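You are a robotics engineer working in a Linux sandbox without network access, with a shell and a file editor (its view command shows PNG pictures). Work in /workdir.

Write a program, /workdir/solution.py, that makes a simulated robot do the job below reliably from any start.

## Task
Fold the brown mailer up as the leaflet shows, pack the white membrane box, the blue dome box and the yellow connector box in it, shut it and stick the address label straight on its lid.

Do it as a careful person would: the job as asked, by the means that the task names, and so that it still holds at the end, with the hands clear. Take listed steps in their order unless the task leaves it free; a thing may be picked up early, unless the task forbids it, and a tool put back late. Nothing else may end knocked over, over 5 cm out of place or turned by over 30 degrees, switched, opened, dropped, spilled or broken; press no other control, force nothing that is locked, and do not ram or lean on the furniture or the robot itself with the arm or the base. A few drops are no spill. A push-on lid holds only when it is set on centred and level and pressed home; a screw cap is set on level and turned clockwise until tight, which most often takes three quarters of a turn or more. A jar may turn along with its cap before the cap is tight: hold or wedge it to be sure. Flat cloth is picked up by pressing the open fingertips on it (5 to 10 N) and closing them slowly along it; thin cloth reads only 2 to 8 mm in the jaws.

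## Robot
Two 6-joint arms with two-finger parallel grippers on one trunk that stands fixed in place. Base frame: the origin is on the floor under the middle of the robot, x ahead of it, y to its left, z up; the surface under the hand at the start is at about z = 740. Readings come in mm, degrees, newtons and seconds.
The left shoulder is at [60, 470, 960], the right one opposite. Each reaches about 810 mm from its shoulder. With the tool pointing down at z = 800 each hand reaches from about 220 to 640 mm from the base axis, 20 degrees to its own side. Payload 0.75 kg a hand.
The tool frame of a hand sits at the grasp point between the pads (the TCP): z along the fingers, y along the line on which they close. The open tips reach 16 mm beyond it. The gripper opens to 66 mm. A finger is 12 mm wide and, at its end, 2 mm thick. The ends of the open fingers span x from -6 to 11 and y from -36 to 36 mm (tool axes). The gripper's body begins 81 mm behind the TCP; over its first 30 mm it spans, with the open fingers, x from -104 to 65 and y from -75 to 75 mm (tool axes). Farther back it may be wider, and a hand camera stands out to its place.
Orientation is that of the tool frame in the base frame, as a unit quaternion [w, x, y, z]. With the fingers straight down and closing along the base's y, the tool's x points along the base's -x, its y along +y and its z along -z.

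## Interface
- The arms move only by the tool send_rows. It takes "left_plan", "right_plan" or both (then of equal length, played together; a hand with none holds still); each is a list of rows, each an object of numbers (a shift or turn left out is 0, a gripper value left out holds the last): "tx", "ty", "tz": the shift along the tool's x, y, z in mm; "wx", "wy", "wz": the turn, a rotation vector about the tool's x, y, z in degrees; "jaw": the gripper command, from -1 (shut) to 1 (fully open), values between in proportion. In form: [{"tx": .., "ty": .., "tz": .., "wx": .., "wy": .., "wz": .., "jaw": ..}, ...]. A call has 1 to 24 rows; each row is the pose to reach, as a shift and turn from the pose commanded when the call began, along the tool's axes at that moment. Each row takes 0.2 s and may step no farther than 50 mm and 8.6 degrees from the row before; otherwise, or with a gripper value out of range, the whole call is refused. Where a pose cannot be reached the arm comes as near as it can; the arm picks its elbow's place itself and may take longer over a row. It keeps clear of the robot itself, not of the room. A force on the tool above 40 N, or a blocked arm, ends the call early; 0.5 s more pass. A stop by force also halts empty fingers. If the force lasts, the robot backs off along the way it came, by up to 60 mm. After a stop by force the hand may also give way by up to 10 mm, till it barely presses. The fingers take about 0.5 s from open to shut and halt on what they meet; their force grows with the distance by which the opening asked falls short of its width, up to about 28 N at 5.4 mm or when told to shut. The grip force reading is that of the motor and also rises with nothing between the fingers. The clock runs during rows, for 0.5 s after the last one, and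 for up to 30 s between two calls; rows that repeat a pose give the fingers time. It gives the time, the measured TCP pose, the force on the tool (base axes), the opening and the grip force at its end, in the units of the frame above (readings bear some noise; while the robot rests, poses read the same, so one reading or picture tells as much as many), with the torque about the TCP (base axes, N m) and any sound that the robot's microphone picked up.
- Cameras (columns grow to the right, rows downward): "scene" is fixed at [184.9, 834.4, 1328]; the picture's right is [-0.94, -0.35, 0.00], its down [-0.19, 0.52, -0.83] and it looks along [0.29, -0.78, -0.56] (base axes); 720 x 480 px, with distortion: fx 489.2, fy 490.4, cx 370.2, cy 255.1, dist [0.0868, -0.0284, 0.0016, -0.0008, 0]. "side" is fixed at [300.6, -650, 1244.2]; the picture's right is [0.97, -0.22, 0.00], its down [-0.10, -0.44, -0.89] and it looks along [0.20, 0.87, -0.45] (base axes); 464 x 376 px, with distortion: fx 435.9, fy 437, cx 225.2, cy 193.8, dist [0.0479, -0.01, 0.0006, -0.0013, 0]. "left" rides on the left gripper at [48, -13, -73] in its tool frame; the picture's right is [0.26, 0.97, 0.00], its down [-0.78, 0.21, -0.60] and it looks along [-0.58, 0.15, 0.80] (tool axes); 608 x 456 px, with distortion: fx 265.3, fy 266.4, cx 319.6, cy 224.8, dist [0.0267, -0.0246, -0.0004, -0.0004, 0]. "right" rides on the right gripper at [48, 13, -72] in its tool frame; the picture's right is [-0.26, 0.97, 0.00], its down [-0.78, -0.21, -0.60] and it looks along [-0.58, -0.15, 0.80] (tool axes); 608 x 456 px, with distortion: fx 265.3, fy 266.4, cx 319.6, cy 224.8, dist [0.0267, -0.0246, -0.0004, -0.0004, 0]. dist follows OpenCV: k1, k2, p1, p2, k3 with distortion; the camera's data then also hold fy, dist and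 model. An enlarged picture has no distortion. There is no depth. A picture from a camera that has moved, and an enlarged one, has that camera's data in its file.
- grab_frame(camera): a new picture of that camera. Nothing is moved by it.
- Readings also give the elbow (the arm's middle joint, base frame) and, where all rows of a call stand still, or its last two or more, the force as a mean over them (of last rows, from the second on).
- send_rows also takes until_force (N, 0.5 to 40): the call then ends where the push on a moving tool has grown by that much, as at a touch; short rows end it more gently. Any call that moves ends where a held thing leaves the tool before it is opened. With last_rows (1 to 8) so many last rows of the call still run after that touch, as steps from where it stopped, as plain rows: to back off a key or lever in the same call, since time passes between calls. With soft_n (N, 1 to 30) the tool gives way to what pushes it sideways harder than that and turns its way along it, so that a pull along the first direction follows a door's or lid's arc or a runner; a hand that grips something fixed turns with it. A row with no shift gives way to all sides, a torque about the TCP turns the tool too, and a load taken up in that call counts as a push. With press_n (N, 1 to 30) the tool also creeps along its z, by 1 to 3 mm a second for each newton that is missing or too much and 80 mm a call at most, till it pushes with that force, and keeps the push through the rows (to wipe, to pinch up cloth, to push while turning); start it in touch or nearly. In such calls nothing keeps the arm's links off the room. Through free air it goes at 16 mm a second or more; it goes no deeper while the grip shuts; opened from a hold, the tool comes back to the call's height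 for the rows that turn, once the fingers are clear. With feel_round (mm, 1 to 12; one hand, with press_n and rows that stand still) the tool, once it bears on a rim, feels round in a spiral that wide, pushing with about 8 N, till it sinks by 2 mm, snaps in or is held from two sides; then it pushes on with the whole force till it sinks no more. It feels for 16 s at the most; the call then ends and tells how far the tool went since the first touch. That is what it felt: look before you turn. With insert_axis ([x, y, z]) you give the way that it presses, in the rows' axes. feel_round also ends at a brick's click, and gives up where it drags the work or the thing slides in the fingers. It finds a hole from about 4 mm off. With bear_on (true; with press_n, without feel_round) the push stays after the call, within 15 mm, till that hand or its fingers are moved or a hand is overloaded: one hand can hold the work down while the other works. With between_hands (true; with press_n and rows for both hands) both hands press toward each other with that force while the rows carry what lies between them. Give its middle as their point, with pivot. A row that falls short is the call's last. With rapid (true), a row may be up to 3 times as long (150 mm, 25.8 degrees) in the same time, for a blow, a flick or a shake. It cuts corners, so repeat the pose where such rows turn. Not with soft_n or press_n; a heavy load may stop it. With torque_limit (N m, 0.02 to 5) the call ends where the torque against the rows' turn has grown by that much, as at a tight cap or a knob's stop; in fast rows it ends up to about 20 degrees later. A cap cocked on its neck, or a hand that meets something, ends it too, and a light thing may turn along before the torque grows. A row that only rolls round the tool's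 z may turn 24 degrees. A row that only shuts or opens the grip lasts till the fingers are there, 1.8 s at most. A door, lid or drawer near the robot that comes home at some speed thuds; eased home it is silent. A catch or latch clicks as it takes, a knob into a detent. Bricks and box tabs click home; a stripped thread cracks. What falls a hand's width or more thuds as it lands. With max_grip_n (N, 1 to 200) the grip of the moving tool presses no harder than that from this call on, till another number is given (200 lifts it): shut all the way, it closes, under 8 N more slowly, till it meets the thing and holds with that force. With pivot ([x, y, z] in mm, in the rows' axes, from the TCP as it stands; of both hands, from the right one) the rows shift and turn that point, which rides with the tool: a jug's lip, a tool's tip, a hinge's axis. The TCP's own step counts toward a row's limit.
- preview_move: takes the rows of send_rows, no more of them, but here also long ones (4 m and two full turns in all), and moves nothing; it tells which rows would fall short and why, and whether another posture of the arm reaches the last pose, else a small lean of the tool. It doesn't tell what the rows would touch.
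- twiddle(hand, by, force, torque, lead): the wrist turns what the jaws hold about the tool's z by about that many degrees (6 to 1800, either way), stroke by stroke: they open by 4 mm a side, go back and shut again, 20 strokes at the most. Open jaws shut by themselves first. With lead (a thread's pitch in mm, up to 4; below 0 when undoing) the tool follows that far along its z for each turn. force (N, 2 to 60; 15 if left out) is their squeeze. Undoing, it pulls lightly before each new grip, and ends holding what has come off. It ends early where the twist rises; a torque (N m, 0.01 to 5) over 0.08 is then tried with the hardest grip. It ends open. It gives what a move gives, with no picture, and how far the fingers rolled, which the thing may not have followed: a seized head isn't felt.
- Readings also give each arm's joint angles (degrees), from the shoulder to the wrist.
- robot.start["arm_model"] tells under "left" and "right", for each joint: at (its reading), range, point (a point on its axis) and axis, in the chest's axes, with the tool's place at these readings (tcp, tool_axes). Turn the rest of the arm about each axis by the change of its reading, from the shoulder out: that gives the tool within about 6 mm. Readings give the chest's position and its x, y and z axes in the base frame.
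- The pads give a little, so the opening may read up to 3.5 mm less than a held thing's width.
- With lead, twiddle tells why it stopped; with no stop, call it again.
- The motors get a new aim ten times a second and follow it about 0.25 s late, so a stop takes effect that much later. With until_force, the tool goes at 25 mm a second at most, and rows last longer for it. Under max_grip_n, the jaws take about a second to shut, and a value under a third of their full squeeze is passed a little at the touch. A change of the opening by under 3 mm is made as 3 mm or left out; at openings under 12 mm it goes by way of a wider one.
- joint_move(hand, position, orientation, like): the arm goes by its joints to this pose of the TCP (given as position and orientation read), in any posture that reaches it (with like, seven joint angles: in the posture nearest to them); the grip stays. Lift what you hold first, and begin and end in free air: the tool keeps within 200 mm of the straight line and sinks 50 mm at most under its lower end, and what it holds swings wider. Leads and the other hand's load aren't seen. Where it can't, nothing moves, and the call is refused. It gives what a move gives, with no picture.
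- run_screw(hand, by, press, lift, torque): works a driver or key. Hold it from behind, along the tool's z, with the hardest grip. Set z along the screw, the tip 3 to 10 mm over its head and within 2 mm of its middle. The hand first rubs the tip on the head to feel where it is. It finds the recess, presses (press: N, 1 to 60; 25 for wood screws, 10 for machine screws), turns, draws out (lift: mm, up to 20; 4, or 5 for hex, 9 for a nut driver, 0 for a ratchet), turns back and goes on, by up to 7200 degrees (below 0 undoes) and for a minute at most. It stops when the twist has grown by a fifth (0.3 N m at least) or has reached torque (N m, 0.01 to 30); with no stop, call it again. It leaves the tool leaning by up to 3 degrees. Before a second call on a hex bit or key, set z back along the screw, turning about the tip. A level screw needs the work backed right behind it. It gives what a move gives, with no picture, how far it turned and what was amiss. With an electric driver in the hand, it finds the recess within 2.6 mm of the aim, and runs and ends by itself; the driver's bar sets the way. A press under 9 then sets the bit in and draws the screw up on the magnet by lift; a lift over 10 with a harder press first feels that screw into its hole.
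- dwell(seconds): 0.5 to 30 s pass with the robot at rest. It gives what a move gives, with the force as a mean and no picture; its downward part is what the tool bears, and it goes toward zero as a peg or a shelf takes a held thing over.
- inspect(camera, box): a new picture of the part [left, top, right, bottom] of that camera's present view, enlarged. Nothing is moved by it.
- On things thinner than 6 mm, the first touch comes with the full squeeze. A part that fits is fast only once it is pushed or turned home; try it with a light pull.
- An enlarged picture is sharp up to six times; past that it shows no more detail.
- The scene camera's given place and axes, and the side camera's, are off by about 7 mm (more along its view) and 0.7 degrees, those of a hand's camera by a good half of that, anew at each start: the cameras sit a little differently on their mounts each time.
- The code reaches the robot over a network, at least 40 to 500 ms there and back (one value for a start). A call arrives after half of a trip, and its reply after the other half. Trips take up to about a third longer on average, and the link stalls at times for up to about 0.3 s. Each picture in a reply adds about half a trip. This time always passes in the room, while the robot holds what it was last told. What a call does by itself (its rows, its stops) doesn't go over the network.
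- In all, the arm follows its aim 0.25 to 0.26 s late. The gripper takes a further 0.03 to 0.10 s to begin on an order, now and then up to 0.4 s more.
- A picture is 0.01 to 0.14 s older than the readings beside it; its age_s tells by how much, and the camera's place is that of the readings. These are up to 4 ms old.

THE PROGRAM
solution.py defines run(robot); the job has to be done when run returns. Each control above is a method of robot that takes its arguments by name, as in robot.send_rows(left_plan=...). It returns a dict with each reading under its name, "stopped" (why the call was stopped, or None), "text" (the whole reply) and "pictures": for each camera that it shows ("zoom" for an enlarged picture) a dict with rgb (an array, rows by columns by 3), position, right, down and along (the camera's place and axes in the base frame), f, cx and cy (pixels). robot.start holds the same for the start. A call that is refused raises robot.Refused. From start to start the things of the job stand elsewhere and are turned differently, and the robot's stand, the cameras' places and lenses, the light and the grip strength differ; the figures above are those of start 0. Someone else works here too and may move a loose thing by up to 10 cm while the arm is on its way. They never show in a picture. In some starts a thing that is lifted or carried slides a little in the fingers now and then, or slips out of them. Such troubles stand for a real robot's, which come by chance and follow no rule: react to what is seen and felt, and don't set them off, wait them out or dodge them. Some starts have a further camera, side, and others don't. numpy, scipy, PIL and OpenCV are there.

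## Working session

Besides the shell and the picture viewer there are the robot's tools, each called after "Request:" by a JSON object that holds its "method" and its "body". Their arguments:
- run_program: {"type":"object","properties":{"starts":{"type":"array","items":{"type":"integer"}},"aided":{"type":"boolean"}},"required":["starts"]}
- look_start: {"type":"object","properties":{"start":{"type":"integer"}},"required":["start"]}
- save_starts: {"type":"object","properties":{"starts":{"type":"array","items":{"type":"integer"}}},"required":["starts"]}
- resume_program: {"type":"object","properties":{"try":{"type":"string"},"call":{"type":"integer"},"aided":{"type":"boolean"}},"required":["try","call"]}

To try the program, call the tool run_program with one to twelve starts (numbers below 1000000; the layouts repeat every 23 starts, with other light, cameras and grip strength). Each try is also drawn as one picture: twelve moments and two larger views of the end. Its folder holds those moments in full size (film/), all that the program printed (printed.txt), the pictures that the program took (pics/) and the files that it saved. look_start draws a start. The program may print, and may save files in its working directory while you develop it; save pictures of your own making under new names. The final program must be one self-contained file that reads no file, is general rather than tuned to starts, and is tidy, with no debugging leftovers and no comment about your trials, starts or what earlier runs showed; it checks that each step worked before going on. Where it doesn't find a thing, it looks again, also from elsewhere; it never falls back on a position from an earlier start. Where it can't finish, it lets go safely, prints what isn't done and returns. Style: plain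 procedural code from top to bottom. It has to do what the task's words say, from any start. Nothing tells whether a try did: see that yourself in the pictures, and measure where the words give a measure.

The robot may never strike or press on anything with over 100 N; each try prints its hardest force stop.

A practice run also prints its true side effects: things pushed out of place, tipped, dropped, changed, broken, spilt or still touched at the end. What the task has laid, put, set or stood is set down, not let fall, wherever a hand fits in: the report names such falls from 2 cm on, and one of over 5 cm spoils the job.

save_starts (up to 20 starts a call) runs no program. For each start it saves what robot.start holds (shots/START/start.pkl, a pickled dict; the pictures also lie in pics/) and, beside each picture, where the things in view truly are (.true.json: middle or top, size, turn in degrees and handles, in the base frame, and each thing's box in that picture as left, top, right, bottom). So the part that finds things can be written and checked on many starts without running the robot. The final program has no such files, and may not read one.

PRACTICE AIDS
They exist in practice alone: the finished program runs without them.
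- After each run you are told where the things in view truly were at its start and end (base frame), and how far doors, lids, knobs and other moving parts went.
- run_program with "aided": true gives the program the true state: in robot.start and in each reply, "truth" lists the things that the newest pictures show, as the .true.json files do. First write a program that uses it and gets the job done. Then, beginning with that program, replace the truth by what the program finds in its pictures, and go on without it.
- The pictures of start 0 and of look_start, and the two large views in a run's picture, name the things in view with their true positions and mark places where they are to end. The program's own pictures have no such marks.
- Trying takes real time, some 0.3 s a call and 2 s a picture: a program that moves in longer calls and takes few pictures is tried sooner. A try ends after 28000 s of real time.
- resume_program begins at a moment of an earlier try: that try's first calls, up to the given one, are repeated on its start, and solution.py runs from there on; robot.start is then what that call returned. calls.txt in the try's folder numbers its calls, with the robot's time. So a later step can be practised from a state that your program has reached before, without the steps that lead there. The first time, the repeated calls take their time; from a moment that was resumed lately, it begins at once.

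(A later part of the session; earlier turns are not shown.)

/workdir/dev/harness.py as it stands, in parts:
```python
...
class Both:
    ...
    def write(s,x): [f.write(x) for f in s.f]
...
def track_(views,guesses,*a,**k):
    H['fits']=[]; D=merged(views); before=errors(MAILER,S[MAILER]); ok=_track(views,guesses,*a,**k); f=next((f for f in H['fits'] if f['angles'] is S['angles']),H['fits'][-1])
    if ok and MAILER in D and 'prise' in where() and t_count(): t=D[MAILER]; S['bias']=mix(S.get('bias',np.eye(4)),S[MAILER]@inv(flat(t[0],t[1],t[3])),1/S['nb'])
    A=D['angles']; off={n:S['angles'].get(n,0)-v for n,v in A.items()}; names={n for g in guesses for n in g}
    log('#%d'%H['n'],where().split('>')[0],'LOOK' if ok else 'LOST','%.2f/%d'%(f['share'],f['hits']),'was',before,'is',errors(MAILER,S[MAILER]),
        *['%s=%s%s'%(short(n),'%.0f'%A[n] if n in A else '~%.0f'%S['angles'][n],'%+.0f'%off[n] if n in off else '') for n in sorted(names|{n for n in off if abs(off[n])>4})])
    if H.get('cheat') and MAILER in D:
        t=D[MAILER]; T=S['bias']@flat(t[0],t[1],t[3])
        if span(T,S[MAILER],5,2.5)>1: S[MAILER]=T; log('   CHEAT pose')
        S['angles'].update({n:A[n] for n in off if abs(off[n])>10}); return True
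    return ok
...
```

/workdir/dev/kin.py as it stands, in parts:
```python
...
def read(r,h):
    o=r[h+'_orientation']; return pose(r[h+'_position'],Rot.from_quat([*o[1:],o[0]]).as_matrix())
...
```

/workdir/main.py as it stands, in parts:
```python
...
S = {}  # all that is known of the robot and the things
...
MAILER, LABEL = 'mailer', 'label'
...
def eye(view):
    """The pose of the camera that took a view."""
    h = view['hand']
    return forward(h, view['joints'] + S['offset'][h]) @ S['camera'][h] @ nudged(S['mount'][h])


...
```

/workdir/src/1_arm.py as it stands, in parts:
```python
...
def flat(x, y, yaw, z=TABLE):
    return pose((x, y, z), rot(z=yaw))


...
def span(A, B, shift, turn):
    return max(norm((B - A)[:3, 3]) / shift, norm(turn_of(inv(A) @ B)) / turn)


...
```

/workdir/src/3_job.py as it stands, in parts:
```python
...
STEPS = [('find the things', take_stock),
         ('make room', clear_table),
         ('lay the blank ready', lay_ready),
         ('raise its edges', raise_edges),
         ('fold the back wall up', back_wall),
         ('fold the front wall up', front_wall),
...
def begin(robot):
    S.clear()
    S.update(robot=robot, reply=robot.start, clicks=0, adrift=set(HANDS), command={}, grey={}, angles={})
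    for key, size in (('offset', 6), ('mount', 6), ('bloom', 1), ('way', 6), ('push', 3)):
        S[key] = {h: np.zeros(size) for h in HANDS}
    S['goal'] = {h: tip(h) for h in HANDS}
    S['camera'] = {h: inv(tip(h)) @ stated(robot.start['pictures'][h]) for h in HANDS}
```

```bash
cd /workdir; sed -n '421,$p' src/3_job.py; cat solution.py; cat dev/ed.py dev/make.sh dev/o.sh
```

```text
    move(h, *map(behind, range(start, 61, 20)), push=push(60), speed=60)
    move(h, *map(behind, (80, 100, 120, 149 + 19 * s)), push=push(130), speed=60)
    wait(2.5)
    move(h, behind(110), up(behind(95), 45), push=SLACK)


def fold_ears(h):
    for wall in ('back', 'front'):
        name = f'{h} {wall} ear'
        for _ in range(3):
            if wall == 'front':
                swing(h, at(h, (170, -45, 110), (.1, -.1, 1), X))
            before = S['angles'].get(name, 0)
            fold_ear(h, wall)
            move(h, at(h, (170, -20, 110), (.7, 0, 1), -X) if wall == 'back' else at(h, (170, 0, 110), (.3, -.1, 1), X))
            look({name: before}, {name: 55})
            if S['angles'][name] > 62:
                break
        else:
            raise Trouble(f'the {name} does not stay in')


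def crease_side(h):
    """Break the creases of a side wall, the one at its top most of all."""
    def hand(outer, top, inner, out, off=0):
        angles = {f'{h} outer': outer, f'{h} top': top, f'{h} inner': inner}
        return on(h, f'{h} inner', angles, (149 + out, -8, off), (1, -.2, 0), -Z)

    inward = force(-SIDE[h], 0, 0)
    T = at(h, (203, -8, 4), (.2, -.2, 1), X, 33)
    move(h, up(T, 60), T, jaw=66, grip=200)
    move(h, hand(0, 0, 82, 10), jaw=0, speed=18)
    if opening(h) < 1:
        raise Trouble(f'the {h} hand missed the side flap')
    move(h, hand(20, 0, 65, 12), hand(45, 0, 42, 12), hand(70, 0, 18, 12), hand(86, 0, 0, 12), speed=50, push=1.5 * inward)
    move(h, hand(76, 0, 0, 12, -34), jaw=50, push=SLACK, speed=60)
    move(h, hand(76, 0, 0, -9.5, -34), speed=50)
    move(h, hand(76, 0, 0, -9.5, -10), hand(80, 0, 0, -9.5), jaw=14, speed=40, push=inward)
    pinch(h, 'side wall')
    move(h, hand(72, 15, 0, -9.8), hand(60, 30, 0, -8.8), hand(40, 56, 0, -6.8), speed=50, push=-2 * inward - 2 * Z)
    move(h, hand(25, 74, 0, -5.8), hand(12, 88, 0, -4.8), hand(4, 97, 0, -3.8), speed=50, push=-3 * Z)
    wait(3)
    move(h, hand(30, 68, 0, -4), hand(55, 42, 0, -4), hand(86, 12, 0, -4), speed=70, push=1.5 * inward)
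    wait(2)
    S['angles'].update({f'{h} outer': 48, f'{h} top': 40, f'{h} inner': 15})
    move(h, hand(70, 22, 0, -4), hand(48, 40, 0, -4), push=SLACK, speed=80)
    move(h, hand(48, 40, 0, 2, 3), jaw=40, speed=20)
    move(h, hand(48, 40, 0, 70, 3))


def right_walls():
    """Nudge the back wall upright by its lid, and turn the front wall upright."""
    def hand(*p):
        return at(LEFT, p, (.4, -.2, 1), X)

    def behind(angle):
        return hand(*spot('back', {'back': angle}, (65, 220, -7)))

    move(LEFT, hand(130, 0, 215), hand(120, 115, 215), hand(65, 115, 205), behind(70), jaw=0)
    move(LEFT, behind(78), behind(85), behind(91), speed=120)
    move(LEFT, hand(65, 70, 215), hand(150, 0, 215))
    move(RIGHT, pose(S['goal'][RIGHT][:3, 3], front_hold(RIGHT, 5, 1)[:3, :3]))
    S['angles'].update(back=89, front=89)


def lock_side(h):
    """Roll a side wall over the ears between the open fingers, then squeeze it and push its tab home."""
    def fork(outer, inner, k=1):
        d = np.subtract(outer, inner)
        middle = np.add(outer, inner) / 2
        return at(h, (middle[0], -8 * k, middle[1]), (-d[1] / norm(d), -.08 - .16 * k, d[0] / norm(d)), (d[0], 0, d[1]))

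    def squeeze(height, width=10):
        return fork((95, height), (95 - width, height))

    creases = [f'{h} {name}' for name in ('outer', 'top', 'inner')]
    for _ in range(3):
        T = fork((183, 52), (173, 55), 0)
        move(h, up(T, 70), jaw=10, grip=200)
        look()
        T = fork((183, 52), (173, 55), 0)
        move(h, T, fork((148, 52), (138, 55), 0), speed=100)
        for outer, inner, k in (((148, 32), (102, 53), 0), ((118, 36), (72, 58), 0), ((96, 38), (58, 54), .2),
                                ((96, 35), (63, 46), .6), ((96, 33), (70, 38), 1), ((96, 33), (77, 35), 1)):
            move(h, fork(outer, inner, k), jaw=norm(np.subtract(outer, inner)), push=force(-SIDE[h], 0, 0), speed=30, turn=25)
        move(h, squeeze(19, 27), jaw=27, speed=25)
        step(h, [squeeze(20, 22), squeeze(22, 17), squeeze(24, 13), squeeze(25), squeeze(26)], jaw=9, push=SLACK)
        stay(h, 3, jaw=0)
        step(h, [squeeze(z) for z in (26, 24, 22)], jaw=0, push=-24 * Z)
        step(h, [squeeze(z) for z in (20, 18, 16)], jaw=0, push=-28 * Z)
        step(h, [tip(h)] * 2, jaw=0, push=SLACK)
        stay(h, 1, jaw=40)
        S['angles'].update(dict.fromkeys(creases, 90))
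        rise(h, 80)
        look(dict(zip(creases, (55, 50, 60))))
        if S['angles'][f'{h} outer'] > 78:
            return
    raise Trouble(f'the {h} side wall does not lock')


def clamp(h, y=-28):
    """Hold the mailer down by a locked side wall."""
    swing(h, at(h, (90, y, 106), (0, -.35, 1), X), jaw=36, grip=200)
    look()
    T = at(h, (90, y, 36), (0, -.35, 1), X)
    move(h, up(T, 45), T, speed=120)
    pinch(h, 'side wall')
    stay(h, push=-15 * Z)


def unclamp(h):
    stay(h, 1, push=SLACK)
    stay(h, jaw=36)
    rise(h, 80)


def bring(h, x, y):
    """Move the clamped mailer to where the other hand can work on it."""
    stay(h, 1, push=SLACK)
    T, S[MAILER] = flat(x, y, -90) @ inv(S[MAILER]) @ S['goal'][h], flat(x, y, -90)
    move(h, T, speed=80)
    stay(h, 1, push=-15 * Z)


def left_side():
    right_walls()
    lock_side(LEFT)


def right_side():
    let_go(RIGHT)
    swing(RIGHT, at(RIGHT, (170, -20, 150), (.2, -.1, 1), X))
    clamp(LEFT, -20)
    bring(LEFT, 366, 103)
    lock_side(RIGHT)


# ---------------------------------------------------------------- the lid

def beside(h):
    return at(h, (150, 0, 170), (.2, 0, 1), -Y)


def fold_wing(h):
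    """Twist a wing of the lid inward, then crimp it flat on the lid so that it springs back square."""
    name = f'{h} wing'

    def held(angle):
        return on(h, name, {**lid, name: angle}, (107, 155, 0), (.27, 1, 0))

    def crimp(x, inside, outside=12):
        return on(h, 'lid', lid, (x, 156, (inside - outside) / 2), (1, 1, 0))

    S['angles'].setdefault(name, 0)
    for _ in range(4):
        swing(h, beside(h), jaw=36)
        look({name: 0}, {name: 55})
        lid, angle = {key: S['angles'][key] for key in ('back', 'lid')}, S['angles'][name]
        if angle > 75:
            return
        if angle < 45:
            swing(h, back(held(angle), 50))
            move(h, held(angle), speed=100)
            stay(h, 3, jaw=0)
            move(h, *map(held, np.linspace(angle, 105, 5)[1:]))
            wait(2)
            move(h, held(80), held(58))
            stay(h, jaw=24)
            move(h, back(held(58), 45))
        S['angles'][name] = 91
        swing(h, back(crimp(125, 23), 30), jaw=35)
        move(h, crimp(125, 23))
        for x, inside, outside in ((85, 23, 12), (68, 21, 12), (60, 14, 8)):
            move(h, crimp(x, inside, outside), jaw=inside + outside, speed=40, push=force(-SIDE[h], 0, 0))
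        step(h, [crimp(60, 5, 2)] * 4, jaw=4, push=SLACK)
        move(h, crimp(70, 23), jaw=35, speed=30)
        move(h, back(crimp(110, 23), 30))
    raise Trouble(f'the {name} does not stay folded')


def fold_wings():
    fold_wing(RIGHT)
    unclamp(LEFT)
    swing(LEFT, beside(LEFT))
    swing(RIGHT, at(RIGHT, (110, -40, 130), (0, -.35, 1), X))
    clamp(RIGHT)
    bring(RIGHT, 368, 60)
    fold_wing(LEFT)


def fold_tuck():
    """Fold the tuck flap forward while leaning the lid back, out of the way of the packing."""
    def held(lid, tuck, out=14):
        return on(LEFT, 'tuck', {'back': wall, 'lid': lid, 'tuck': tuck}, (40, 191 + out, 0), (.2, 1, 0))

    rise(LEFT, 70, jaw=44)
    bring(RIGHT, 364, 110)
    for _ in range(3):
        look({'lid': 0, 'tuck': 15})
        wall, lid, tuck = (S['angles'][name] for name in ('back', 'lid', 'tuck'))
        if lid < -25 and tuck > 45:
            unclamp(RIGHT)
            move(RIGHT, at(RIGHT, (220, -40, 150), (0, -.35, 1), X))
            return
        move(LEFT, held(lid, tuck / 2, 65), jaw=44)
        move(LEFT, held(lid, tuck / 2), speed=100)
        stay(LEFT, 3, jaw=0)
        S['angles'].update(lid=-36, tuck=60)
        move(LEFT, held(-14, 25), held(-30, 50), turn=40, speed=60, push=force(0, 1.5, -2))
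        move(LEFT, held(-48, 80), held(-66, 110), turn=40, speed=60)
        wait(4)
        move(LEFT, held(-50, 85), held(-36, 60), push=SLACK)
        stay(LEFT, jaw=30)
        move(LEFT, held(-36, 60, 70), up(beside(LEFT), 70))
    raise Trouble('the tuck flap does not stay folded')


def pack(name, x, z, jaw):
    """Set a box down in the mailer, x from its middle and at the height z."""
    def hand(x, y, z):
        return at(LEFT, (-x, y, z), Z, jaw)

    for _ in range(4):
        pick(name)
        rise(LEFT, 28)
        swing(LEFT, hand(-190, -10, 34))
        look()
        if holds(name):
            move(LEFT, hand(-180, -15, 80), hand(x, -15, 80), hand(x, 4, 66), speed=150)
        if holds(name):
            move(LEFT, hand(x, 4, z + 4.5), speed=50)
            stay(LEFT, 3, jaw=SHAPES[name]['width'] + 10)
            move(LEFT, hand(x, 4, 68), hand(x, -10, 85), speed=120)
        packed = locate(name, [snap(LEFT)], TABLE + z, S[MAILER]) and inside(name)
        move(LEFT, hand(-200, -10, 90))
        if packed:
            return
        find(name, TABLE)
        if inside(name):
            return
    raise Trouble(f'the {name} does not get into the mailer')


def inside(name):
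    return (abs(inv(S[MAILER]) @ S[name])[:2, 3] < (70, 35)).all()


def shut():
    """Crimp the tuck flap, carry the lid forward with it, and press the lid home."""
    def crimp(y, inside, outside, tilt):
        return on(LEFT, 'lid', lid, (35, y, inside), (.2, 1, tilt), Z, (inside + outside) / 2)

    def ridge(angle):
        angles = {'back': 90, 'lid': angle, 'tuck': 140}
        a = spot('lid', angles, (33, 191 - np.interp(angle, (-30, 40), (14, 27)), -1.5))
        d = spot('tuck', angles, (33, 214, -1.5)) - a
        return at(LEFT, a + d / 2, (.2, unit(d)[2], -unit(d)[1]), d), norm(d)

    def presser(angle, tilt, width):
        p = spot('lid', {'back': 90, 'lid': angle}, (30, 163, -1.5))
        return at(LEFT, p, (.1, -sin(tilt), cos(tilt)), -Y, -width / 2)

    swing(LEFT, up(beside(LEFT), 60), grip=200)
    clamp(RIGHT)
    look()
    lid = {name: S['angles'][name] for name in ('back', 'lid')}
    move(LEFT, back(crimp(228, 8, 28, .55), 25), crimp(228, 8, 28, .55), jaw=36)
    for y, inside, outside, tilt in ((211, 20, 18, .45), (194, 25, 18, .3), (176, 22, 18, .1), (167, 14, 10, 0)):
        move(LEFT, crimp(y, inside, outside, tilt), jaw=inside + outside, speed=40, push=force(0, -1, -2))
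    for angle in (-20, 0):
        T, width = ridge(angle)
        move(LEFT, T, jaw=width, speed=40, push=-4 * Z)
    unclamp(RIGHT)
    move(RIGHT, at(RIGHT, (190, -40, 150), (0, -.35, 1), X))
    S['angles'].update(lid=90, tuck=90)
    for part in ((15, 30), (45, 58), (66, 74)):
        move(LEFT, *[ridge(angle)[0] for angle in part], speed=40, turn=35, push=-2 * Z)
    for angle, tilt, width in ((75, 20, 30), (77, 8, 36), (82, 0, 36), (87, 0, 36), (91, 0, 36)):
        move(LEFT, presser(angle, tilt, width), jaw=width, speed=30, turn=30)
    stay(LEFT, 3, push=-18 * Z)
    wait(3)
    lift_off(LEFT)
    swing(LEFT, beside(LEFT), jaw=66)
    look({'lid': 55})
    if S['angles']['lid'] < 84:
        raise Trouble('the lid springs open')


# ---------------------------------------------------------------- the label

def nip(T, away=0, slope=22):
    """The right hand's pose on the free corner of a label."""
    return T @ tool(RIGHT, (27, -12, .3) + away * toward(-22), toward(-22) * cos(slope) + Z * sin(slope), Z)


def take_label():
    swing(RIGHT, overhead(RIGHT), jaw=66)
    swing(RIGHT, vantage(RIGHT, S[LABEL][:3, 3], 0, 60, 190))
    if not locate(LABEL, [snap(RIGHT)], FEEDER, S[LABEL]):
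        find(LABEL, FEEDER)
    T = S[LABEL]
    swing(RIGHT, up(nip(T, 25, 50), 110), jaw=24, grip=200)
    move(RIGHT, up(nip(T, 35), 30), nip(T, 35))
    move(RIGHT, nip(T), speed=40)
    stay(RIGHT, 4, jaw=0)
    move(RIGHT, nip(T @ pose((-3, -4, 15))), speed=20)
    move(RIGHT, nip(T @ pose((-10, -15, 55))), speed=30)
    rise(RIGHT, 30)


def stick_label():
    def holder(x, z, away=0):
        return nip(S[MAILER] @ pose((22 + x, 0, 52 + z)), away)

    def presser(x, y):
        return at(LEFT, (-22 - x, y, 52), Z, -X)

    swing(RIGHT, holder(-7, 110))
    look()
    swing(LEFT, at(LEFT, (90, 0, 150), (.3, 0, 1), -X))
    move(RIGHT, holder(-7, 45))
    move(RIGHT, holder(-7, 32), holder(-3, 20), holder(0, 5), speed=20)
    bear(LEFT, presser(-18, 0), 7, 20)
    move(RIGHT, holder(0, 9), jaw=12, speed=10)
    move(RIGHT, holder(0, 9, 25), speed=20)
    move(RIGHT, holder(0, 60, 90))
    lift_off(LEFT)
    for y in (-12, 12):
        bear(LEFT, presser(0, y), 8, 52)
        lift_off(LEFT)
    swing(LEFT, beside(LEFT), jaw=66)
    look()


# ---------------------------------------------------------------- the job

STEPS = [('find the things', take_stock),
         ('make room', clear_table),
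         ('lay the blank ready', lay_ready),
         ('raise its edges', raise_edges),
         ('fold the back wall up', back_wall),
         ('fold the front wall up', front_wall),
         ('fold the right ears in', fold_ears, RIGHT),
         ('crease the right side', crease_side, RIGHT),
         ('change hands', change_hands),
         ('fold the left ears in', fold_ears, LEFT),
         ('crease the left side', crease_side, LEFT),
         ('lock the left side', left_side),
         ('lock the right side', right_side),
         ('fold the wings', fold_wings),
         ('fold the tuck flap', fold_tuck),
         ('pack the blue box', pack, BLUE, -24, 3, X),
         ('pack the yellow box', pack, YELLOW, 26, 3, X),
         ('pack the white box', pack, WHITE, 0, 19, -Y),
         ('shut the lid', shut),
         ('take the label', take_label),
         ('stick the label on', stick_label)]


def begin(robot):
    S.clear()
    S.update(robot=robot, reply=robot.start, clicks=0, adrift=set(HANDS), command={}, grey={}, angles={})
    for key, size in (('offset', 6), ('mount', 6), ('bloom', 1), ('way', 6), ('push', 3)):
        S[key] = {h: np.zeros(size) for h in HANDS}
    S['goal'] = {h: tip(h) for h in HANDS}
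    S['camera'] = {h: inv(tip(h)) @ stated(robot.start['pictures'][h]) for h in HANDS}
import sys
sys.path.insert(0,'/workdir/dev')
from harness import *
def run(robot):
    H['cheat']=True
    go(robot)
"tiny editor for src/*.py:  from ed import *; rep(a,b); done()"
import glob,os
F={f:open(f).read() for f in sorted(glob.glob('/workdir/src/[0-9]*.py'))}
def rep(a,b):
    n=sum(s.count(a) for s in F.values()); assert n==1,(n,a)
    for f in F: F[f]=F[f].replace(a,b)
def fun(name,text):
    "replace a whole top-level function"
    import re
    for f,s in F.items():
        m=re.search(r'^def %s\(.*?(?=\n\n\n|\Z)'%name,s,re.S|re.M)
        if m: F[f]=s[:m.start()]+text.strip('\n')+s[m.end():] if text else s[:m.start()]+s[m.end():].lstrip('\n'); return
    raise KeyError(name)
def done():
    for f,s in F.items(): open(f,'w').write(s)
    os.system('bash /workdir/dev/make.sh')
cd /workdir; python3 - <<'P'
import glob
open('main.py','w').write('\n\n\n'.join(open(f).read().strip('\n') for f in sorted(glob.glob('src/[0-9]*.py')))+'\n')
P
# tail of out.txt of the last run's tries: o.sh [lines] [grep -v pattern]
cd /workdir; n=$(ls runs | tail -1 | cut -d_ -f1); for d in runs/${n}_*; do echo "## $d"; grep -Ev "${2:-take_stock.* ok |approach.* ok |park.* ok |centre.*LOOK}" $d/out.txt | cut -c1-170 | tail -${1:-40}; done
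```

```bash
cd /workdir; python3 - <<'P'
s=open('dev/harness.py').read()
s=s.replace("""T=S['bias']@flat(t[0],t[1],t[3])
        if span(T,S[MAILER],5,2.5)>1:""","""T=S.get('bias',np.eye(4))@flat(t[0],t[1],t[3])
        if span(T,S[MAILER],*((5,2.5) if 'bias' in S else (14,5)))>1:""")
open('dev/harness.py','w').write(s)
P
cat >> src/3_job.py <<'P'


def run(robot):
    begin(robot)
    for number, (_, do, *arguments) in enumerate(STEPS):
        try:
            do(*arguments)
        except (Trouble, robot.Refused) as trouble:
            print(f'Stopped: {trouble}. Not done:', ', '.join(what for what, *_ in STEPS[number:]))
            return
P
bash dev/make.sh; nproc; free -g | head -2
```

```text
2
               total        used        free      shared  buff/cache   available
Mem:               3           0           3           0           0           3
```

Request:
{"method": "run_program", "body": {"starts": [12,8,5], "aided": true}}

```text
start 12: the program ran to its end; ended at 210 s after 180 calls; force stops 1, the hardest at 40 N; side effects: pk box is still touched; picture: runs/102_start12/film.png
truly, at the start (base frame, mm): brown mailer middle [395.0, 18.0, 741.0], turned -88.0 degrees; white membrane box middle [310.0, 208.0, 748.0], turned -102.0 degrees; brown mailer inside top [399.0, 18.0, 743.0], turned -88.0 degrees; blue dome box middle [494.0, 276.0, 748.0], turned -14.0 degrees; yellow connector box middle [623.0, 177.0, 748.0], turned -95.0 degrees; address label middle [299.0, -358.0, 815.0], turned -80.0 degrees; brown mailer right front ear middle [328.0, -95.0, 741.0], turned to -0.0 degrees (shut 90.0, open 0.0); brown mailer right outer wall middle [400.0, -100.0, 741.0], turned to -0.0 degrees (shut 90.0, open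 0.0); brown mailer right wall top middle [401.0, -128.0, 741.0], turned to 0.0 degrees (shut 90.0, open 0.0); brown mailer right inner wall middle [402.0, -155.0, 741.0], turned to 0.0 degrees (shut 90.0, open 0.0); brown mailer front wall middle [322.0, 15.0, 741.0], turned to 0.0 degrees (shut 90.0, open 0.0); brown mailer right back ear middle [471.0, -90.0, 741.0], turned to 0.0 degrees (shut 90.0, open 0.0); brown mailer back wall middle [468.0, 21.0, 741.0], turned to -0.0 degrees (shut 90.0, open 0.0); brown mailer left inner wall middle [388.0, 191.0, 741.0], turned to 0.0 degrees (shut 90.0, open 0.0); brown mailer left wall top middle [389.0, 164.0, 741.0], turned to 0.0 degrees (shut 90.0, open 0.0); brown mailer right lid wing middle [544.0, -76.0, 741.0], turned to 0.0 degrees (shut 90.0, open 0.0)
truly, at the end (base frame, mm): brown mailer middle [370.0, 218.0, 741.0], turned -95.0 degrees; white membrane box middle [584.0, 400.0, 748.0], turned 0.0 degrees; brown mailer inside top [374.0, 218.0, 743.0], turned -95.0 degrees; blue dome box middle [595.0, 469.0, 748.0], turned 0.0 degrees; yellow connector box middle [514.0, 465.0, 748.0], turned 1.0 degrees; address label middle [299.0, -358.0, 815.0], turned -80.0 degrees; brown mailer front wall middle [300.0, 224.0, 752.0], turned to 26.3 degrees (shut 90.0, open 0.0); brown mailer left front ear middle [310.0, 334.0, 752.0], turned to 0.4 degrees (shut 90.0, open 0.0); brown mailer left outer wall middle [380.0, 336.0, 742.0], turned to 0.5 degrees (shut 90.0, open 0.0); brown mailer left wall top middle [382.0, 363.0, 742.0], turned to 0.8 degrees (shut 90.0, open 0.0); brown mailer right front ear middle [292.0, 114.0, 752.0], turned to 0.0 degrees (shut 90.0, open 0.0); brown mailer back wall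 middle [443.0, 212.0, 742.0], turned to 0.0 degrees (shut 90.0, open 0.0); brown mailer left inner wall middle [384.0, 384.0, 758.0], turned to 41.1 degrees (shut 90.0, open 0.0); brown mailer right outer wall middle [360.0, 100.0, 742.0], turned to 0.5 degrees (shut 90.0, open 0.0); brown mailer left back ear middle [450.0, 322.0, 742.0], turned to 0.4 degrees (shut 90.0, open 0.0); brown mailer right wall top middle [358.0, 73.0, 742.0], turned to -0.1 degrees (shut 90.0, open 0.0)
truly, parts that move: brown mailer right front ear turns from 90 (shut) to 0 (open) degrees: -0 at the start, -0 to -0 on the way, 0 at the end; brown mailer right outer wall turns from 90 (shut) to 0 (open) degrees: -0 at the start, -0.3 to 0.5 on the way, 0.5 at the end; brown mailer right wall top turns from 90 (shut) to 0 (open) degrees: 0 at the start, -0.3 to 1.4 on the way, -0.1 at the end; brown mailer right inner wall turns from 90 (shut) to 0 (open) degrees: 0 at the start, 0 to 65.9 on the way, 30.2 at the end; brown mailer front wall turns from 90 (shut) to 0 (open) degrees: 0 at the start, 0 to 26.3 on the way, 26.3 at the end; brown mailer right back ear turns from 90 (shut) to 0 (open) degrees: 0 at the start, 0 to 0.1 on the way, 0.1 at the end; brown mailer back wall turns from 90 (shut) to 0 (open) degrees: -0 at the start, -0 to 0.2 on the way, 0 at the end; brown mailer left inner wall turns from 90 (shut) to 0 (open) degrees: 0 at the start, -0.1 to 83.2 on the way, 41.1 at the end

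start 8: the program ran to its end; ended at 225 s after 180 calls; force stops 1, the hardest at 40 N; side effects: pk box is still touched; pk box front is still touched; picture: runs/102_start8/film.png
truly, at the start (base frame, mm): brown mailer middle [360.0, 105.0, 741.0], turned -113.0 degrees; white membrane box middle [523.0, 272.0, 748.0], turned 93.0 degrees; brown mailer inside top [364.0, 103.0, 743.0], turned -113.0 degrees; blue dome box middle [382.0, 392.0, 748.0], turned 98.0 degrees; yellow connector box middle [231.0, 252.0, 748.0], turned -128.0 degrees; address label middle [423.0, -205.0, 815.0], turned -67.0 degrees; brown mailer right wall top middle [304.0, -30.0, 741.0], turned to 0.0 degrees (shut 90.0, open 0.0); brown mailer right inner wall middle [294.0, -55.0, 741.0], turned to 0.0 degrees (shut 90.0, open 0.0); brown mailer right outer wall middle [315.0, -4.0, 741.0], turned to -0.0 degrees (shut 90.0, open 0.0); brown mailer right front ear middle [252.0, 30.0, 741.0], turned to -0.0 degrees (shut 90.0, open 0.0); brown mailer right back ear middle [384.0, -25.0, 741.0], turned to 0.0 degrees (shut 90.0, open 0.0); brown mailer front wall middle [293.0, 133.0, 741.0], turned to 0.0 degrees (shut 90.0, open 0.0); brown mailer right lid wing middle [456.0, -43.0, 741.0], turned to 0.0 degrees (shut 90.0, open 0.0); brown mailer back wall middle [428.0, 76.0, 741.0], turned to -0.0 degrees (shut 90.0, open 0.0); brown mailer left front ear middle [337.0, 234.0, 741.0], turned to -0.0 degrees (shut 90.0, open 0.0); label feeder middle [480.0, -181.0, 777.0], turned -67.0 degrees
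truly, at the end (base frame, mm): brown mailer middle [358.0, 226.0, 741.0], turned -95.0 degrees; white membrane box middle [481.0, 444.0, 748.0], turned -179.0 degrees; brown mailer inside top [362.0, 225.0, 743.0], turned -95.0 degrees; blue dome box middle [584.0, 461.0, 748.0], turned -179.0 degrees; yellow connector box middle [584.0, 405.0, 748.0], turned 1.0 degrees; address label middle [423.0, -205.0, 815.0], turned -67.0 degrees; brown mailer front wall middle [288.0, 231.0, 752.0], turned to 25.9 degrees (shut 90.0, open 0.0); brown mailer left front ear middle [298.0, 342.0, 752.0], turned to 0.1 degrees (shut 90.0, open 0.0); brown mailer left outer wall middle [368.0, 343.0, 742.0], turned to 0.6 degrees (shut 90.0, open 0.0); brown mailer left wall top middle [370.0, 371.0, 742.0], turned to 0.9 degrees (shut 90.0, open 0.0); brown mailer right front ear middle [280.0, 121.0, 752.0], turned to 0.1 degrees (shut 90.0, open 0.0); brown mailer back wall middle [431.0, 220.0, 742.0], turned to 0.1 degrees (shut 90.0, open 0.0); brown mailer left inner wall middle [372.0, 392.0, 758.0], turned to 40.1 degrees (shut 90.0, open 0.0); brown mailer right outer wall middle [349.0, 108.0, 742.0], turned to 0.3 degrees (shut 90.0, open 0.0); brown mailer left back ear middle [439.0, 330.0, 742.0], turned to 0.3 degrees (shut 90.0, open 0.0); brown mailer right wall top middle [346.0, 80.0, 742.0], turned to -0.0 degrees (shut 90.0, open 0.0)
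truly, parts that move: brown mailer right wall top turns from 90 (shut) to 0 (open) degrees: 0 at the start, 0 to 1.3 on the way, -0 at the end; brown mailer right inner wall turns from 90 (shut) to 0 (open) degrees: 0 at the start, 0 to 65.4 on the way, 32.4 at the end; brown mailer right outer wall turns from 90 (shut) to 0 (open) degrees: -0 at the start, -0.2 to 0.3 on the way, 0.3 at the end; brown mailer right front ear turns from 90 (shut) to 0 (open) degrees: -0 at the start, -0 to 0.1 on the way, 0.1 at the end; brown mailer right back ear turns from 90 (shut) to 0 (open) degrees: 0 at the start, 0 to 0.1 on the way, 0.1 at the end; brown mailer front wall turns from 90 (shut) to 0 (open) degrees: 0 at the start, 0 to 25.9 on the way, 25.9 at the end; brown mailer right lid wing turns from 90 (shut) to 0 (open) degrees: 0 at the start, 0 to 0.3 on the way, 0.3 at the end; brown mailer back wall turns from 90 (shut) to 0 (open) degrees: -0 at the start, -0 to 0.2 on the way, 0.1 at the end

start 5: the program ran to its end; ended at 158 s after 117 calls; force stops 1, the hardest at 40 N; side effects: pk box flap is still touched; picture: runs/102_start5/film.png
truly, at the start (base frame, mm): brown mailer middle [359.0, 18.0, 741.0], turned -29.0 degrees; white membrane box middle [436.0, 323.0, 748.0], turned -113.0 degrees; brown mailer inside top [360.0, 22.0, 743.0], turned -29.0 degrees; blue dome box middle [332.0, 265.0, 748.0], turned -175.0 degrees; yellow connector box middle [590.0, 255.0, 748.0], turned -39.0 degrees; address label middle [427.0, -260.0, 815.0], turned -81.0 degrees; brown mailer front wall middle [323.0, -45.0, 741.0], turned to 0.0 degrees (shut 90.0, open 0.0); brown mailer left front ear middle [227.0, 9.0, 741.0],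 turned to -0.0 degrees (shut 90.0, open 0.0); brown mailer left outer wall middle [255.0, 76.0, 741.0], turned to -0.0 degrees (shut 90.0, open 0.0); brown mailer left lid wing middle [342.0, 193.0, 741.0], turned to 0.0 degrees (shut 90.0, open 0.0); brown mailer left wall top middle [231.0, 89.0, 741.0], turned to -0.0 degrees (shut 90.0, open 0.0); brown mailer right front ear middle [421.0, -98.0, 741.0], turned to -0.0 degrees (shut 90.0, open 0.0); brown mailer left inner wall middle [207.0, 102.0, 741.0], turned to 0.0 degrees (shut 90.0, open 0.0); brown mailer back wall middle [394.0, 82.0, 741.0], turned to -0.0 degrees (shut 90.0, open 0.0); brown mailer tuck flap middle [462.0, 204.0, 741.0], turned to -0.0 degrees (shut 90.0, open 0.0); brown mailer lid middle [429.0, 145.0, 741.0], turned to -0.0 degrees (shut 90.0, open 0.0)
truly, at the end (base frame, mm): brown mailer middle [337.0, 64.0, 742.0], turned -34.0 degrees; white membrane box middle [588.0, 465.0, 748.0], turned 0.0 degrees; brown mailer inside top [339.0, 67.0, 743.0], turned -34.0 degrees; blue dome box middle [595.0, 394.0, 748.0], turned -180.0 degrees; yellow connector box middle [488.0, 419.0, 748.0], turned 0.0 degrees; address label middle [427.0, -260.0, 815.0], turned -81.0 degrees; brown mailer tuck flap middle [447.0, 229.0, 761.0], turned to 70.4 degrees (shut 90.0, open 0.0); brown mailer lid middle [417.0, 184.0, 741.0], turned to 0.0 degrees (shut 90.0, open 0.0); brown mailer left lid wing middle [335.0, 240.0, 742.0], turned to 0.4 degrees (shut 90.0, open 0.0); brown mailer back wall middle [377.0, 125.0, 742.0], turned to -0.1 degrees (shut 90.0, open 0.0); brown mailer right lid wing middle [500.0, 129.0, 742.0], turned to 0.6 degrees (shut 90.0, open 0.0); brown mailer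 left back ear middle [285.0, 185.0, 742.0], turned to 0.3 degrees (shut 90.0, open 0.0); brown mailer right back ear middle [468.0, 62.0, 742.0], turned to 0.3 degrees (shut 90.0, open 0.0); brown mailer left outer wall middle [239.0, 130.0, 742.0], turned to 0.0 degrees (shut 90.0, open 0.0); brown mailer left wall top middle [216.0, 145.0, 742.0], turned to -0.0 degrees (shut 90.0, open 0.0); brown mailer right outer wall middle [435.0, -1.0, 742.0], turned to 0.1 degrees (shut 90.0, open 0.0)
truly, parts that move: brown mailer front wall turns from 90 (shut) to 0 (open) degrees: 0 at the start, 0 to 0 on the way, 0 at the end; brown mailer left front ear turns from 90 (shut) to 0 (open) degrees: -0 at the start, -0 to -0 on the way, 0 at the end; brown mailer left outer wall turns from 90 (shut) to 0 (open) degrees: -0 at the start, -0 to -0 on the way, 0 at the end; brown mailer left lid wing turns from 90 (shut) to 0 (open) degrees: 0 at the start, 0 to 0.4 on the way, 0.4 at the end; brown mailer left wall top turns from 90 (shut) to 0 (open) degrees: -0 at the start, -0 to -0 on the way, -0 at the end; brown mailer right front ear turns from 90 (shut) to 0 (open) degrees: -0 at the start, -0 to -0 on the way, -0 at the end; brown mailer left inner wall turns from 90 (shut) to 0 (open) degrees: 0 at the start, 0 to 0 on the way, -0 at the end; brown mailer back wall turns from 90 (shut) to 0 (open) degrees: -0 at the start, -0.1 to 0.1 on the way, -0.1 at the end
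```

```bash
cd /workdir; bash dev/o.sh 45
```

```text
## runs/102_start12
== find the things #0 0s cpu 0
== make room #44 38s cpu 4
== lay the blank ready #80 84s cpu 6
#105 prise:918 LOOK 0.97/253 was 1.4,0.7,-0.2 is 0.0,0.0,0.0 li=-0+0
#116 prise:918 LOOK 0.97/260 was -1.0,5.0,0.0 is -0.2,-0.2,-0.0 li=24+1
#127 prise:918 LOOK 0.98/253 was -3.2,16.8,-0.0 is -0.4,-0.0,-0.1 li=40-0
#137 lay_ready:995 LOOK 0.97/241 was -0.5,7.2,-0.9 is 0.5,-0.4,-0.4 li=42+1
== raise its edges #137 151s cpu 7
#140 prise:918 LOOK 0.97/197 was 0.5,-0.4,-0.4 is -0.1,-1.0,-0.3 ri=0+3
#151 prise:918 LOOK 0.99/188 was -3.1,-18.0,2.7 is -0.7,-0.4,0.0 ri=21-0
#162 prise:918 LOOK 0.98/165 was -5.7,-19.4,3.0 is -0.2,-0.8,0.3 ri=30-1
#165 prise:918 LOOK 0.98/273 was -0.2,-0.8,0.3 is 1.0,-0.1,0.2 front=0-1
#176 prise:918 LOOK 0.96/257 was -15.0,3.9,0.2 is 0.2,0.2,0.3 front=23+5
#180 raise_edges:1002>prise:928 l-31,-65,3 e-1,2,-1 w48/4 stopped: stopped in row 2 (left hand): the force on the tool passed its limit at 40 N (the readings are from  st
FAIL Trouble('stopped in row 2 (left hand): the force on the tool passed its limit at 40 N (the readings are from after the stop); the commanded pose is now the measured 
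end #180 210s cpu 9
## runs/102_start5
== find the things #0 0s cpu 0
== make room #44 50s cpu 4
== lay the blank ready #72 95s cpu 6
#88 prise:918 LOOK 1.00/271 was -6.3,3.4,-0.3 is 0.0,-0.0,0.0 tuck=-0-1
#99 prise:918 LOOK 0.99/271 was 6.0,14.0,-1.0 is 0.4,0.1,-0.1 tuck=20-3
#110 prise:918 LOOK 0.99/268 was 5.4,11.1,-0.1 is -0.4,-0.8,0.4 tuck=31-3
#117 seize:946>prise:934 l-25,185,15 e-0,-12,-17 w37/0 stopped: stopped in row 2 (left hand): the force on the tool passed its limit at 40 N (the readings are from  stopp
FAIL Trouble('stopped in row 2 (left hand): the force on the tool passed its limit at 40 N (the readings are from after the stop); the commanded pose is now the measured 
end #117 158s cpu 7
## runs/102_start8
== find the things #0 0s cpu 0
== make room #44 42s cpu 4
== lay the blank ready #89 100s cpu 6
#105 prise:918 LOOK 0.99/282 was 4.6,-3.5,-0.3 is 0.0,0.0,0.0 li=-0+1
#116 prise:918 LOOK 0.99/268 was 3.0,8.0,0.0 is 0.2,0.6,0.2 li=23+2
#127 prise:918 LOOK 0.99/268 was 7.2,14.6,-0.8 is 0.1,-0.1,-0.4 li=33+1
#137 lay_ready:995 LOOK 0.98/252 was 0.7,6.5,-0.8 is 0.6,-0.3,-0.4 li=41+4
== raise its edges #137 162s cpu 8
#140 prise:918 LOOK 0.97/209 was 0.6,-0.3,-0.4 is -0.3,-1.8,-0.3 ri=0+3
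#151 prise:918 LOOK 0.98/194 was -4.3,-19.8,1.7 is -0.8,-0.7,-0.3 ri=21+0
#162 prise:918 LOOK 0.98/187 was -4.8,-19.7,2.7 is -0.0,-0.6,-0.0 ri=32-0
#165 prise:918 LOOK 1.00/292 was -0.0,-0.6,-0.0 is 0.8,0.7,-0.0 front=0-1 li=40+7
#176 prise:918 LOOK 0.99/291 was -9.2,2.7,-0.0 is 0.5,0.3,-0.3 front=22+2 li=40+11
#180 raise_edges:1002>prise:928 l-31,-69,2 e-1,-1,-1 w42/6 stopped: stopped in row 2 (left hand): the force on the tool passed its limit at 40 N (the readings are from  s
FAIL Trouble('stopped in row 2 (left hand): the force on the tool passed its limit at 40 N (the readings are from after the stop); the commanded pose is now the measured 
end #180 225s cpu 9
```

```bash
cd /workdir; for d in runs/102_* runs/101_* runs/100_*; do echo $d $(ls -l --time-style=+%T $d | awk 'NR>1{print $6}' | sort | sed -n '1p;$p' | tr '\n' ' ') $(tail -1 $d/out.txt); done; ls -l --time-style=+%T main.py; for s in 12 8 5; do grep -v LOOK runs/102_start$s/full.txt | tail -22 | cut -c1-150; echo; done
```

```text
runs/102_start12 00:00:00 17:02:44 end #180 210s cpu 9
runs/102_start5 00:00:00 16:59:40 end #117 158s cpu 7
runs/102_start8 00:00:00 17:03:21 end #180 225s cpu 9
runs/101_start12 00:00:00 16:38:18 end #93 98s cpu 6
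runs/101_start5 00:00:00 16:38:02 end #75 98s cpu 5
runs/101_start8 00:00:00 16:37:39 end #83 92s cpu 6
runs/100_start12 00:00:00 16:15:09 end #135 127s cpu 7
runs/100_start17 00:00:00 16:23:41 end #223 384s cpu 10
runs/100_start5 00:00:00 16:12:52 end #49 58s cpu 3
runs/100_start8 00:00:00 16:18:31 end #180 221s cpu 10
-rw-r--r-- 1 agent agent 61116 16:53:01 main.py
#156 182 raise_edges:1002>prise:931 l151,-24,17 e1,-4,-5 w40/11 F1,-6,22 351,216,742,-95,0 ri=66
#157 183 raise_edges:1002>prise:933 l150,-25,19 e2,-5,-1 w44/1 F1,-3,6 351,220,742,-95,0 ri=50
#158 184 raise_edges:1002>prise:934 l156,-20,30 e0,0,-2 w66/0 352,223,742,-95,0 ri=30
#159 186 raise_edges:1002>prise:936 l170,-20,71 e2,-0,1 w66/0 
#160 187 raise_edges:1002>prise:917 l168,-20,68 e-0,-0,-2 w66/0 
#163 189 raise_edges:1002>prise:917 l-28,-64,70 e2,4,0 w66/0 
#166 190 raise_edges:1002>prise:925 l-32,-68,7 e-2,0,-1 w66/0 
#167 192 raise_edges:1002>prise:926 l-32,-68,1 e-2,0,-1 w66/0 F-1,2,9 352,222,741,-95,0
#168 192 prise:927>stay:724 l-32,-69,1 e-2,-0,-1 w66/0 F1,0,15 
#169 198 raise_edges:1002>prise:928 l-32,-68,1 e-2,-0,-1 w61/16 F-3,2,19 351,222,741,-95,0
#170 200 raise_edges:1002>prise:931 l-32,-57,18 e-2,-4,-6 w43/0 F-7,2,15 358,222,742,-95,0 front=23
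#171 202 raise_edges:1002>prise:933 l-30,-49,20 e-0,-0,-2 w46/0 365,220,742,-95,0
#172 203 raise_edges:1002>prise:934 l-30,-56,31 e0,-0,-1 w66/0 368,219,742,-95,0
#173 205 raise_edges:1002>prise:936 l-29,-68,70 e1,1,0 w66/0 
#174 205 raise_edges:1002>prise:917 l-31,-68,69 e-1,1,-1 w66/0 
#177 207 raise_edges:1002>prise:925 l-33,-70,7 e-3,-2,-3 w66/0 
#178 208 raise_edges:1002>prise:926 l-31,-68,3 e-1,0,-0 w66/0 F-2,3,7 369,219,741,-95,0
#179 209 prise:927>stay:724 l-31,-68,3 e-1,1,-1 w66/0 F-2,1,18 369,218,741,-95,0
#180 210 raise_edges:1002>prise:928 l-31,-65,3 e-1,2,-1 w48/4 370,218,741,-95,0 front=26 stopped: stopped in row 2 (left hand): the force on the tool 
#180 raise_edges:1002>prise:928 l-31,-65,3 e-1,2,-1 w48/4 stopped: stopped in row 2 (left hand): the force on the tool passed its limit at 40 N (the r
FAIL Trouble('stopped in row 2 (left hand): the force on the tool passed its limit at 40 N (the readings are from after the stop); the commanded pose 
end #180 210s cpu 9

#156 194 raise_edges:1002>prise:931 l152,-25,18 e2,-5,-4 w40/8 F0,-6,20 348,221,742,-95,0 ri=65
#157 195 raise_edges:1002>prise:933 l152,-26,20 e5,-6,-1 w44/3 F2,-4,6 346,224,742,-94,0 ri=47
#158 197 raise_edges:1002>prise:934 l156,-20,31 e1,0,-1 w66/0 347,228,742,-94,0 ri=32
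#159 198 raise_edges:1002>prise:936 l169,-20,72 e1,-0,2 w66/0 
#160 199 raise_edges:1002>prise:917 l169,-20,71 e1,-0,1 w66/0 
#163 202 raise_edges:1002>prise:917 l-28,-69,71 e2,-0,1 w66/0 
#166 203 raise_edges:1002>prise:925 l-31,-70,8 e-1,-2,-0 w66/0 
#167 204 raise_edges:1002>prise:926 l-31,-70,1 e-1,-2,-1 w66/0 
#168 205 prise:927>stay:724 l-31,-70,1 e-1,-2,-1 w66/0 F-1,1,12 347,228,741,-94,0
#169 212 raise_edges:1002>prise:928 l-31,-69,1 e-1,-1,-1 w59/14 F-0,-2,14 346,228,741,-94,0
#170 214 raise_edges:1002>prise:931 l-31,-58,18 e-1,-5,-6 w42/0 F-7,2,13 349,228,741,-94,0 front=22
#171 215 raise_edges:1002>prise:933 l-30,-48,20 e-0,1,-1 w46/0 356,226,742,-95,0
#172 216 raise_edges:1002>prise:934 l-30,-56,33 e0,-0,1 w66/0 357,226,742,-94,0
#173 218 raise_edges:1002>prise:936 l-29,-68,72 e1,0,2 w66/0 
#174 219 raise_edges:1002>prise:917 l-31,-69,68 e-1,-1,-2 w66/0 
#177 220 raise_edges:1002>prise:925 l-31,-70,9 e-1,-2,-1 w66/0 
#178 222 raise_edges:1002>prise:926 l-31,-70,3 e-1,-1,-1 w66/0 
#179 223 prise:927>stay:724 l-31,-69,2 e-1,-1,-1 w66/0 F-0,0,12 357,226,741,-94,0
#180 225 raise_edges:1002>prise:928 l-31,-69,2 e-1,-1,-1 w42/6 358,226,741,-95,0 front=26 stopped: stopped in row 2 (left hand): the force on the tool
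#180 raise_edges:1002>prise:928 l-31,-69,2 e-1,-1,-1 w42/6 stopped: stopped in row 2 (left hand): the force on the tool passed its limit at 40 N (the 
FAIL Trouble('stopped in row 2 (left hand): the force on the tool passed its limit at 40 N (the readings are from after the stop); the commanded pose 
end #180 225s cpu 9

#95 126 seize:946>prise:934 l-27,199,31 e-2,1,-1 w66/0 352,90,742,-34,0
#96 128 seize:946>prise:936 l-25,212,69 e-0,2,-1 w66/0 
#97 129 seize:946>prise:917 l-27,211,68 e-2,1,-2 w66/0 
#100 131 seize:946>prise:925 l-26,211,10 e-1,1,-0 w66/0 
#101 133 seize:946>prise:926 l-25,210,4 e0,0,0 w66/0 
#102 134 prise:927>stay:724 l-26,210,1 e-1,0,-3 w66/0 F3,-0,16 
#103 137 seize:946>prise:928 l-27,209,1 e-2,0,-3 w38/17 F2,0,17 352,89,742,-34,0 tuck=22
#104 139 seize:946>prise:931 l-28,202,15 e-3,12,-6 w35/15 F7,2,18 352,88,742,-34,0 tuck=66
#105 141 seize:946>prise:933 l-28,190,16 e-3,3,-3 w39/0 347,80,742,-34,0 tuck=31
#106 142 seize:946>prise:934 l-27,198,32 e-2,1,-0 w66/0 347,79,742,-34,0
#107 144 seize:946>prise:936 l-24,213,71 e1,3,1 w66/0 
#108 145 seize:946>prise:917 l-25,210,70 e-0,0,0 w66/0 
#111 147 seize:946>prise:925 l-25,209,10 e0,-1,-0 w66/0 
#112 149 seize:946>prise:926 l-24,210,4 e1,-0,0 w66/0 
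#113 150 prise:927>stay:724 l-27,209,1 e-2,-1,-3 w66/0 F1,1,14 
#114 153 seize:946>prise:928 l-27,202,1 e-2,-7,-2 w26/6 F-1,-2,15  tuck=55
#115 155 seize:946>prise:931 l-30,195,10 e-5,6,-10 w23/0 F4,0,12 344,79,742,-33,0 tuck=98
#116 156 seize:946>prise:933 l-26,184,13 e-1,1,-2 w27/2 337,65,742,-34,0 tuck=88
#117 158 seize:946>prise:934 l-25,185,15 e-0,-12,-17 w37/0 337,64,742,-34,0 tuck=70 stopped: stopped in row 2 (left hand): the force on the tool passe
#117 seize:946>prise:934 l-25,185,15 e-0,-12,-17 w37/0 stopped: stopped in row 2 (left hand): the force on the tool passed its limit at 40 N (the read
FAIL Trouble('stopped in row 2 (left hand): the force on the tool passed its limit at 40 N (the readings are from after the stop); the commanded pose 
end #117 158s cpu 7
```

```bash
cd /workdir; grep -n "^def " dev/steps.py | tr '\n' ' '; echo; awk '/^def prise/,/^def [a-oq-z]/' dev/steps.py | head -50; for r in 084 085 086 087 088; do echo $r; grep -h -i "front" runs/${r}_*/out.txt | cut -c1-140 | head -8; done
```

```text
2:def lift(h,x,y,az,r,flip,lean,top=42,N=10,Pz=20,Fi=1): 18:def hold(h,x,y,tilt=45,az=0,H=15,w=50): 23:def unhold(h): 30:def G(h,panel,ang,x,y,d,flip=-1,off=0,M=None): 32:def A(h,p,body,jaw,side=0): return S['M']@at(h,p,body,jaw,side) 33:def up(T,z): return pose([0,0,z],np.eye(3))@T 34:def back(T,d): return T@pose([0,0,-d],np.eye(3)) 35:def press(h,T,H=18,w=0): 40:def look(w=200,z=30): 45:def shift(name,x,y,yaw,h='left'): 53:def ear(h,wall,a,t=0,e0=0): 65:def fork(h,O,N,y=-8,lean=-.24): 69:def I(h,a,b,c,s,off=0): 71:def flap(h,top=97): 89:def roll(h): 94:def seat(h): 102:def nudge(h): 110:def clamp(h,y=-28,H=15): 116:def unclamp(h): 120:def on(h,panel,ang,p,body,jaw=(0,0,1)): 122:def wing(h): 137:def tuck(h): 147:def shut(h,g): 161:def down_lid(h):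 167:def ridge(h,l,t,s2=23,x=33,k=.2): 171:def lab(): 174:def nip(L,e=22,az=-22,d=0): return L@at('right',V0(27,-12,0)+d*sph(az,90),sph(az,90-e),(0,0,1)) 175:def V0(*a): return np.array(a,float) 177:def astride(n,d,z,t,w): 180:def real(): return 'right_grip_force' in S['r'] 181:def relook(): 184:def prise(n,h='left',top=42): 198:def take(n,h='left'): 204:def twist(): 210:def grab(): 213:def walls(): 238:def steady(g): 247:def upright(g,t=3): 249:def let_go(g): 255:def lean(h,p): 260:def drag(M): 269:def carry(n,M,h='left'): 275:def haul(p,h='left'): 279:def need(n,lo,hi=200): 282:def slide(name,p,h='left'): 287:def pack(name,x,z,jaw,h='left'): 298:def bring(g,x,y): 
def prise(n,h='left',top=42):
    r=EDGE[n][3]; d=min(62-r,14); K=lambda z,t,w,s=0:astride(n,d+s,z,t,w); inward=-V(cs(EDGE[n][2]),sn(EDGE[n][2]),0); a=0
    for k in range(5):
        t0=-2.5 if a<5 else 0
        with quiet():
            move(**{h:[K(70,t0,66),K(10,t0,66)]},jaws={h:66},kw={'max_grip_n':17 if n in ('front','tuck') else 12},turn=100)
            play({h:[K(z,t0,66) for z in (7,4,3.5)]}); play({h:[K(3.5,t0,66)]},push={h:[0,0,-18]})
        play({h:[K(3.5,t0,65),K(3.5,t0,64)]},jaws={h:r-4-a/2})
        move(**{h:[K(3.5+2*sn(t),t,d*cs(t)+np.sqrt(r*r-(d*sn(t))**2)-a/5,t/10) for t in (top/3,top*2/3,top)]},turn=42,push={h:2*inward+[0,0,-25]})
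        w=S['r'][h+'_gripper_width']
        with quiet(): play({h:[K(z,top,w+(66-w)*f,4) for z,f in ((5,.4),(6,.7),(7,.9),(10,1))]},jaws={h:66},push={h:[0,0,0]})
        move(**{h:[K(35,top,66),K(70,0,66)]}); relook()
        a=[t['now'] for t in S['r']['truth'] if NAMES[n].split(' wall')[0].split(' flap')[0] in t['name'] and 'ear' not in t['name']] or [a+20*(w>r-8 or a>0)]; a=a[0] if real() else 40
        if a>29: S['ang'][n]=a; break
def take(n,h='left'):
084
085
086
087
088
```

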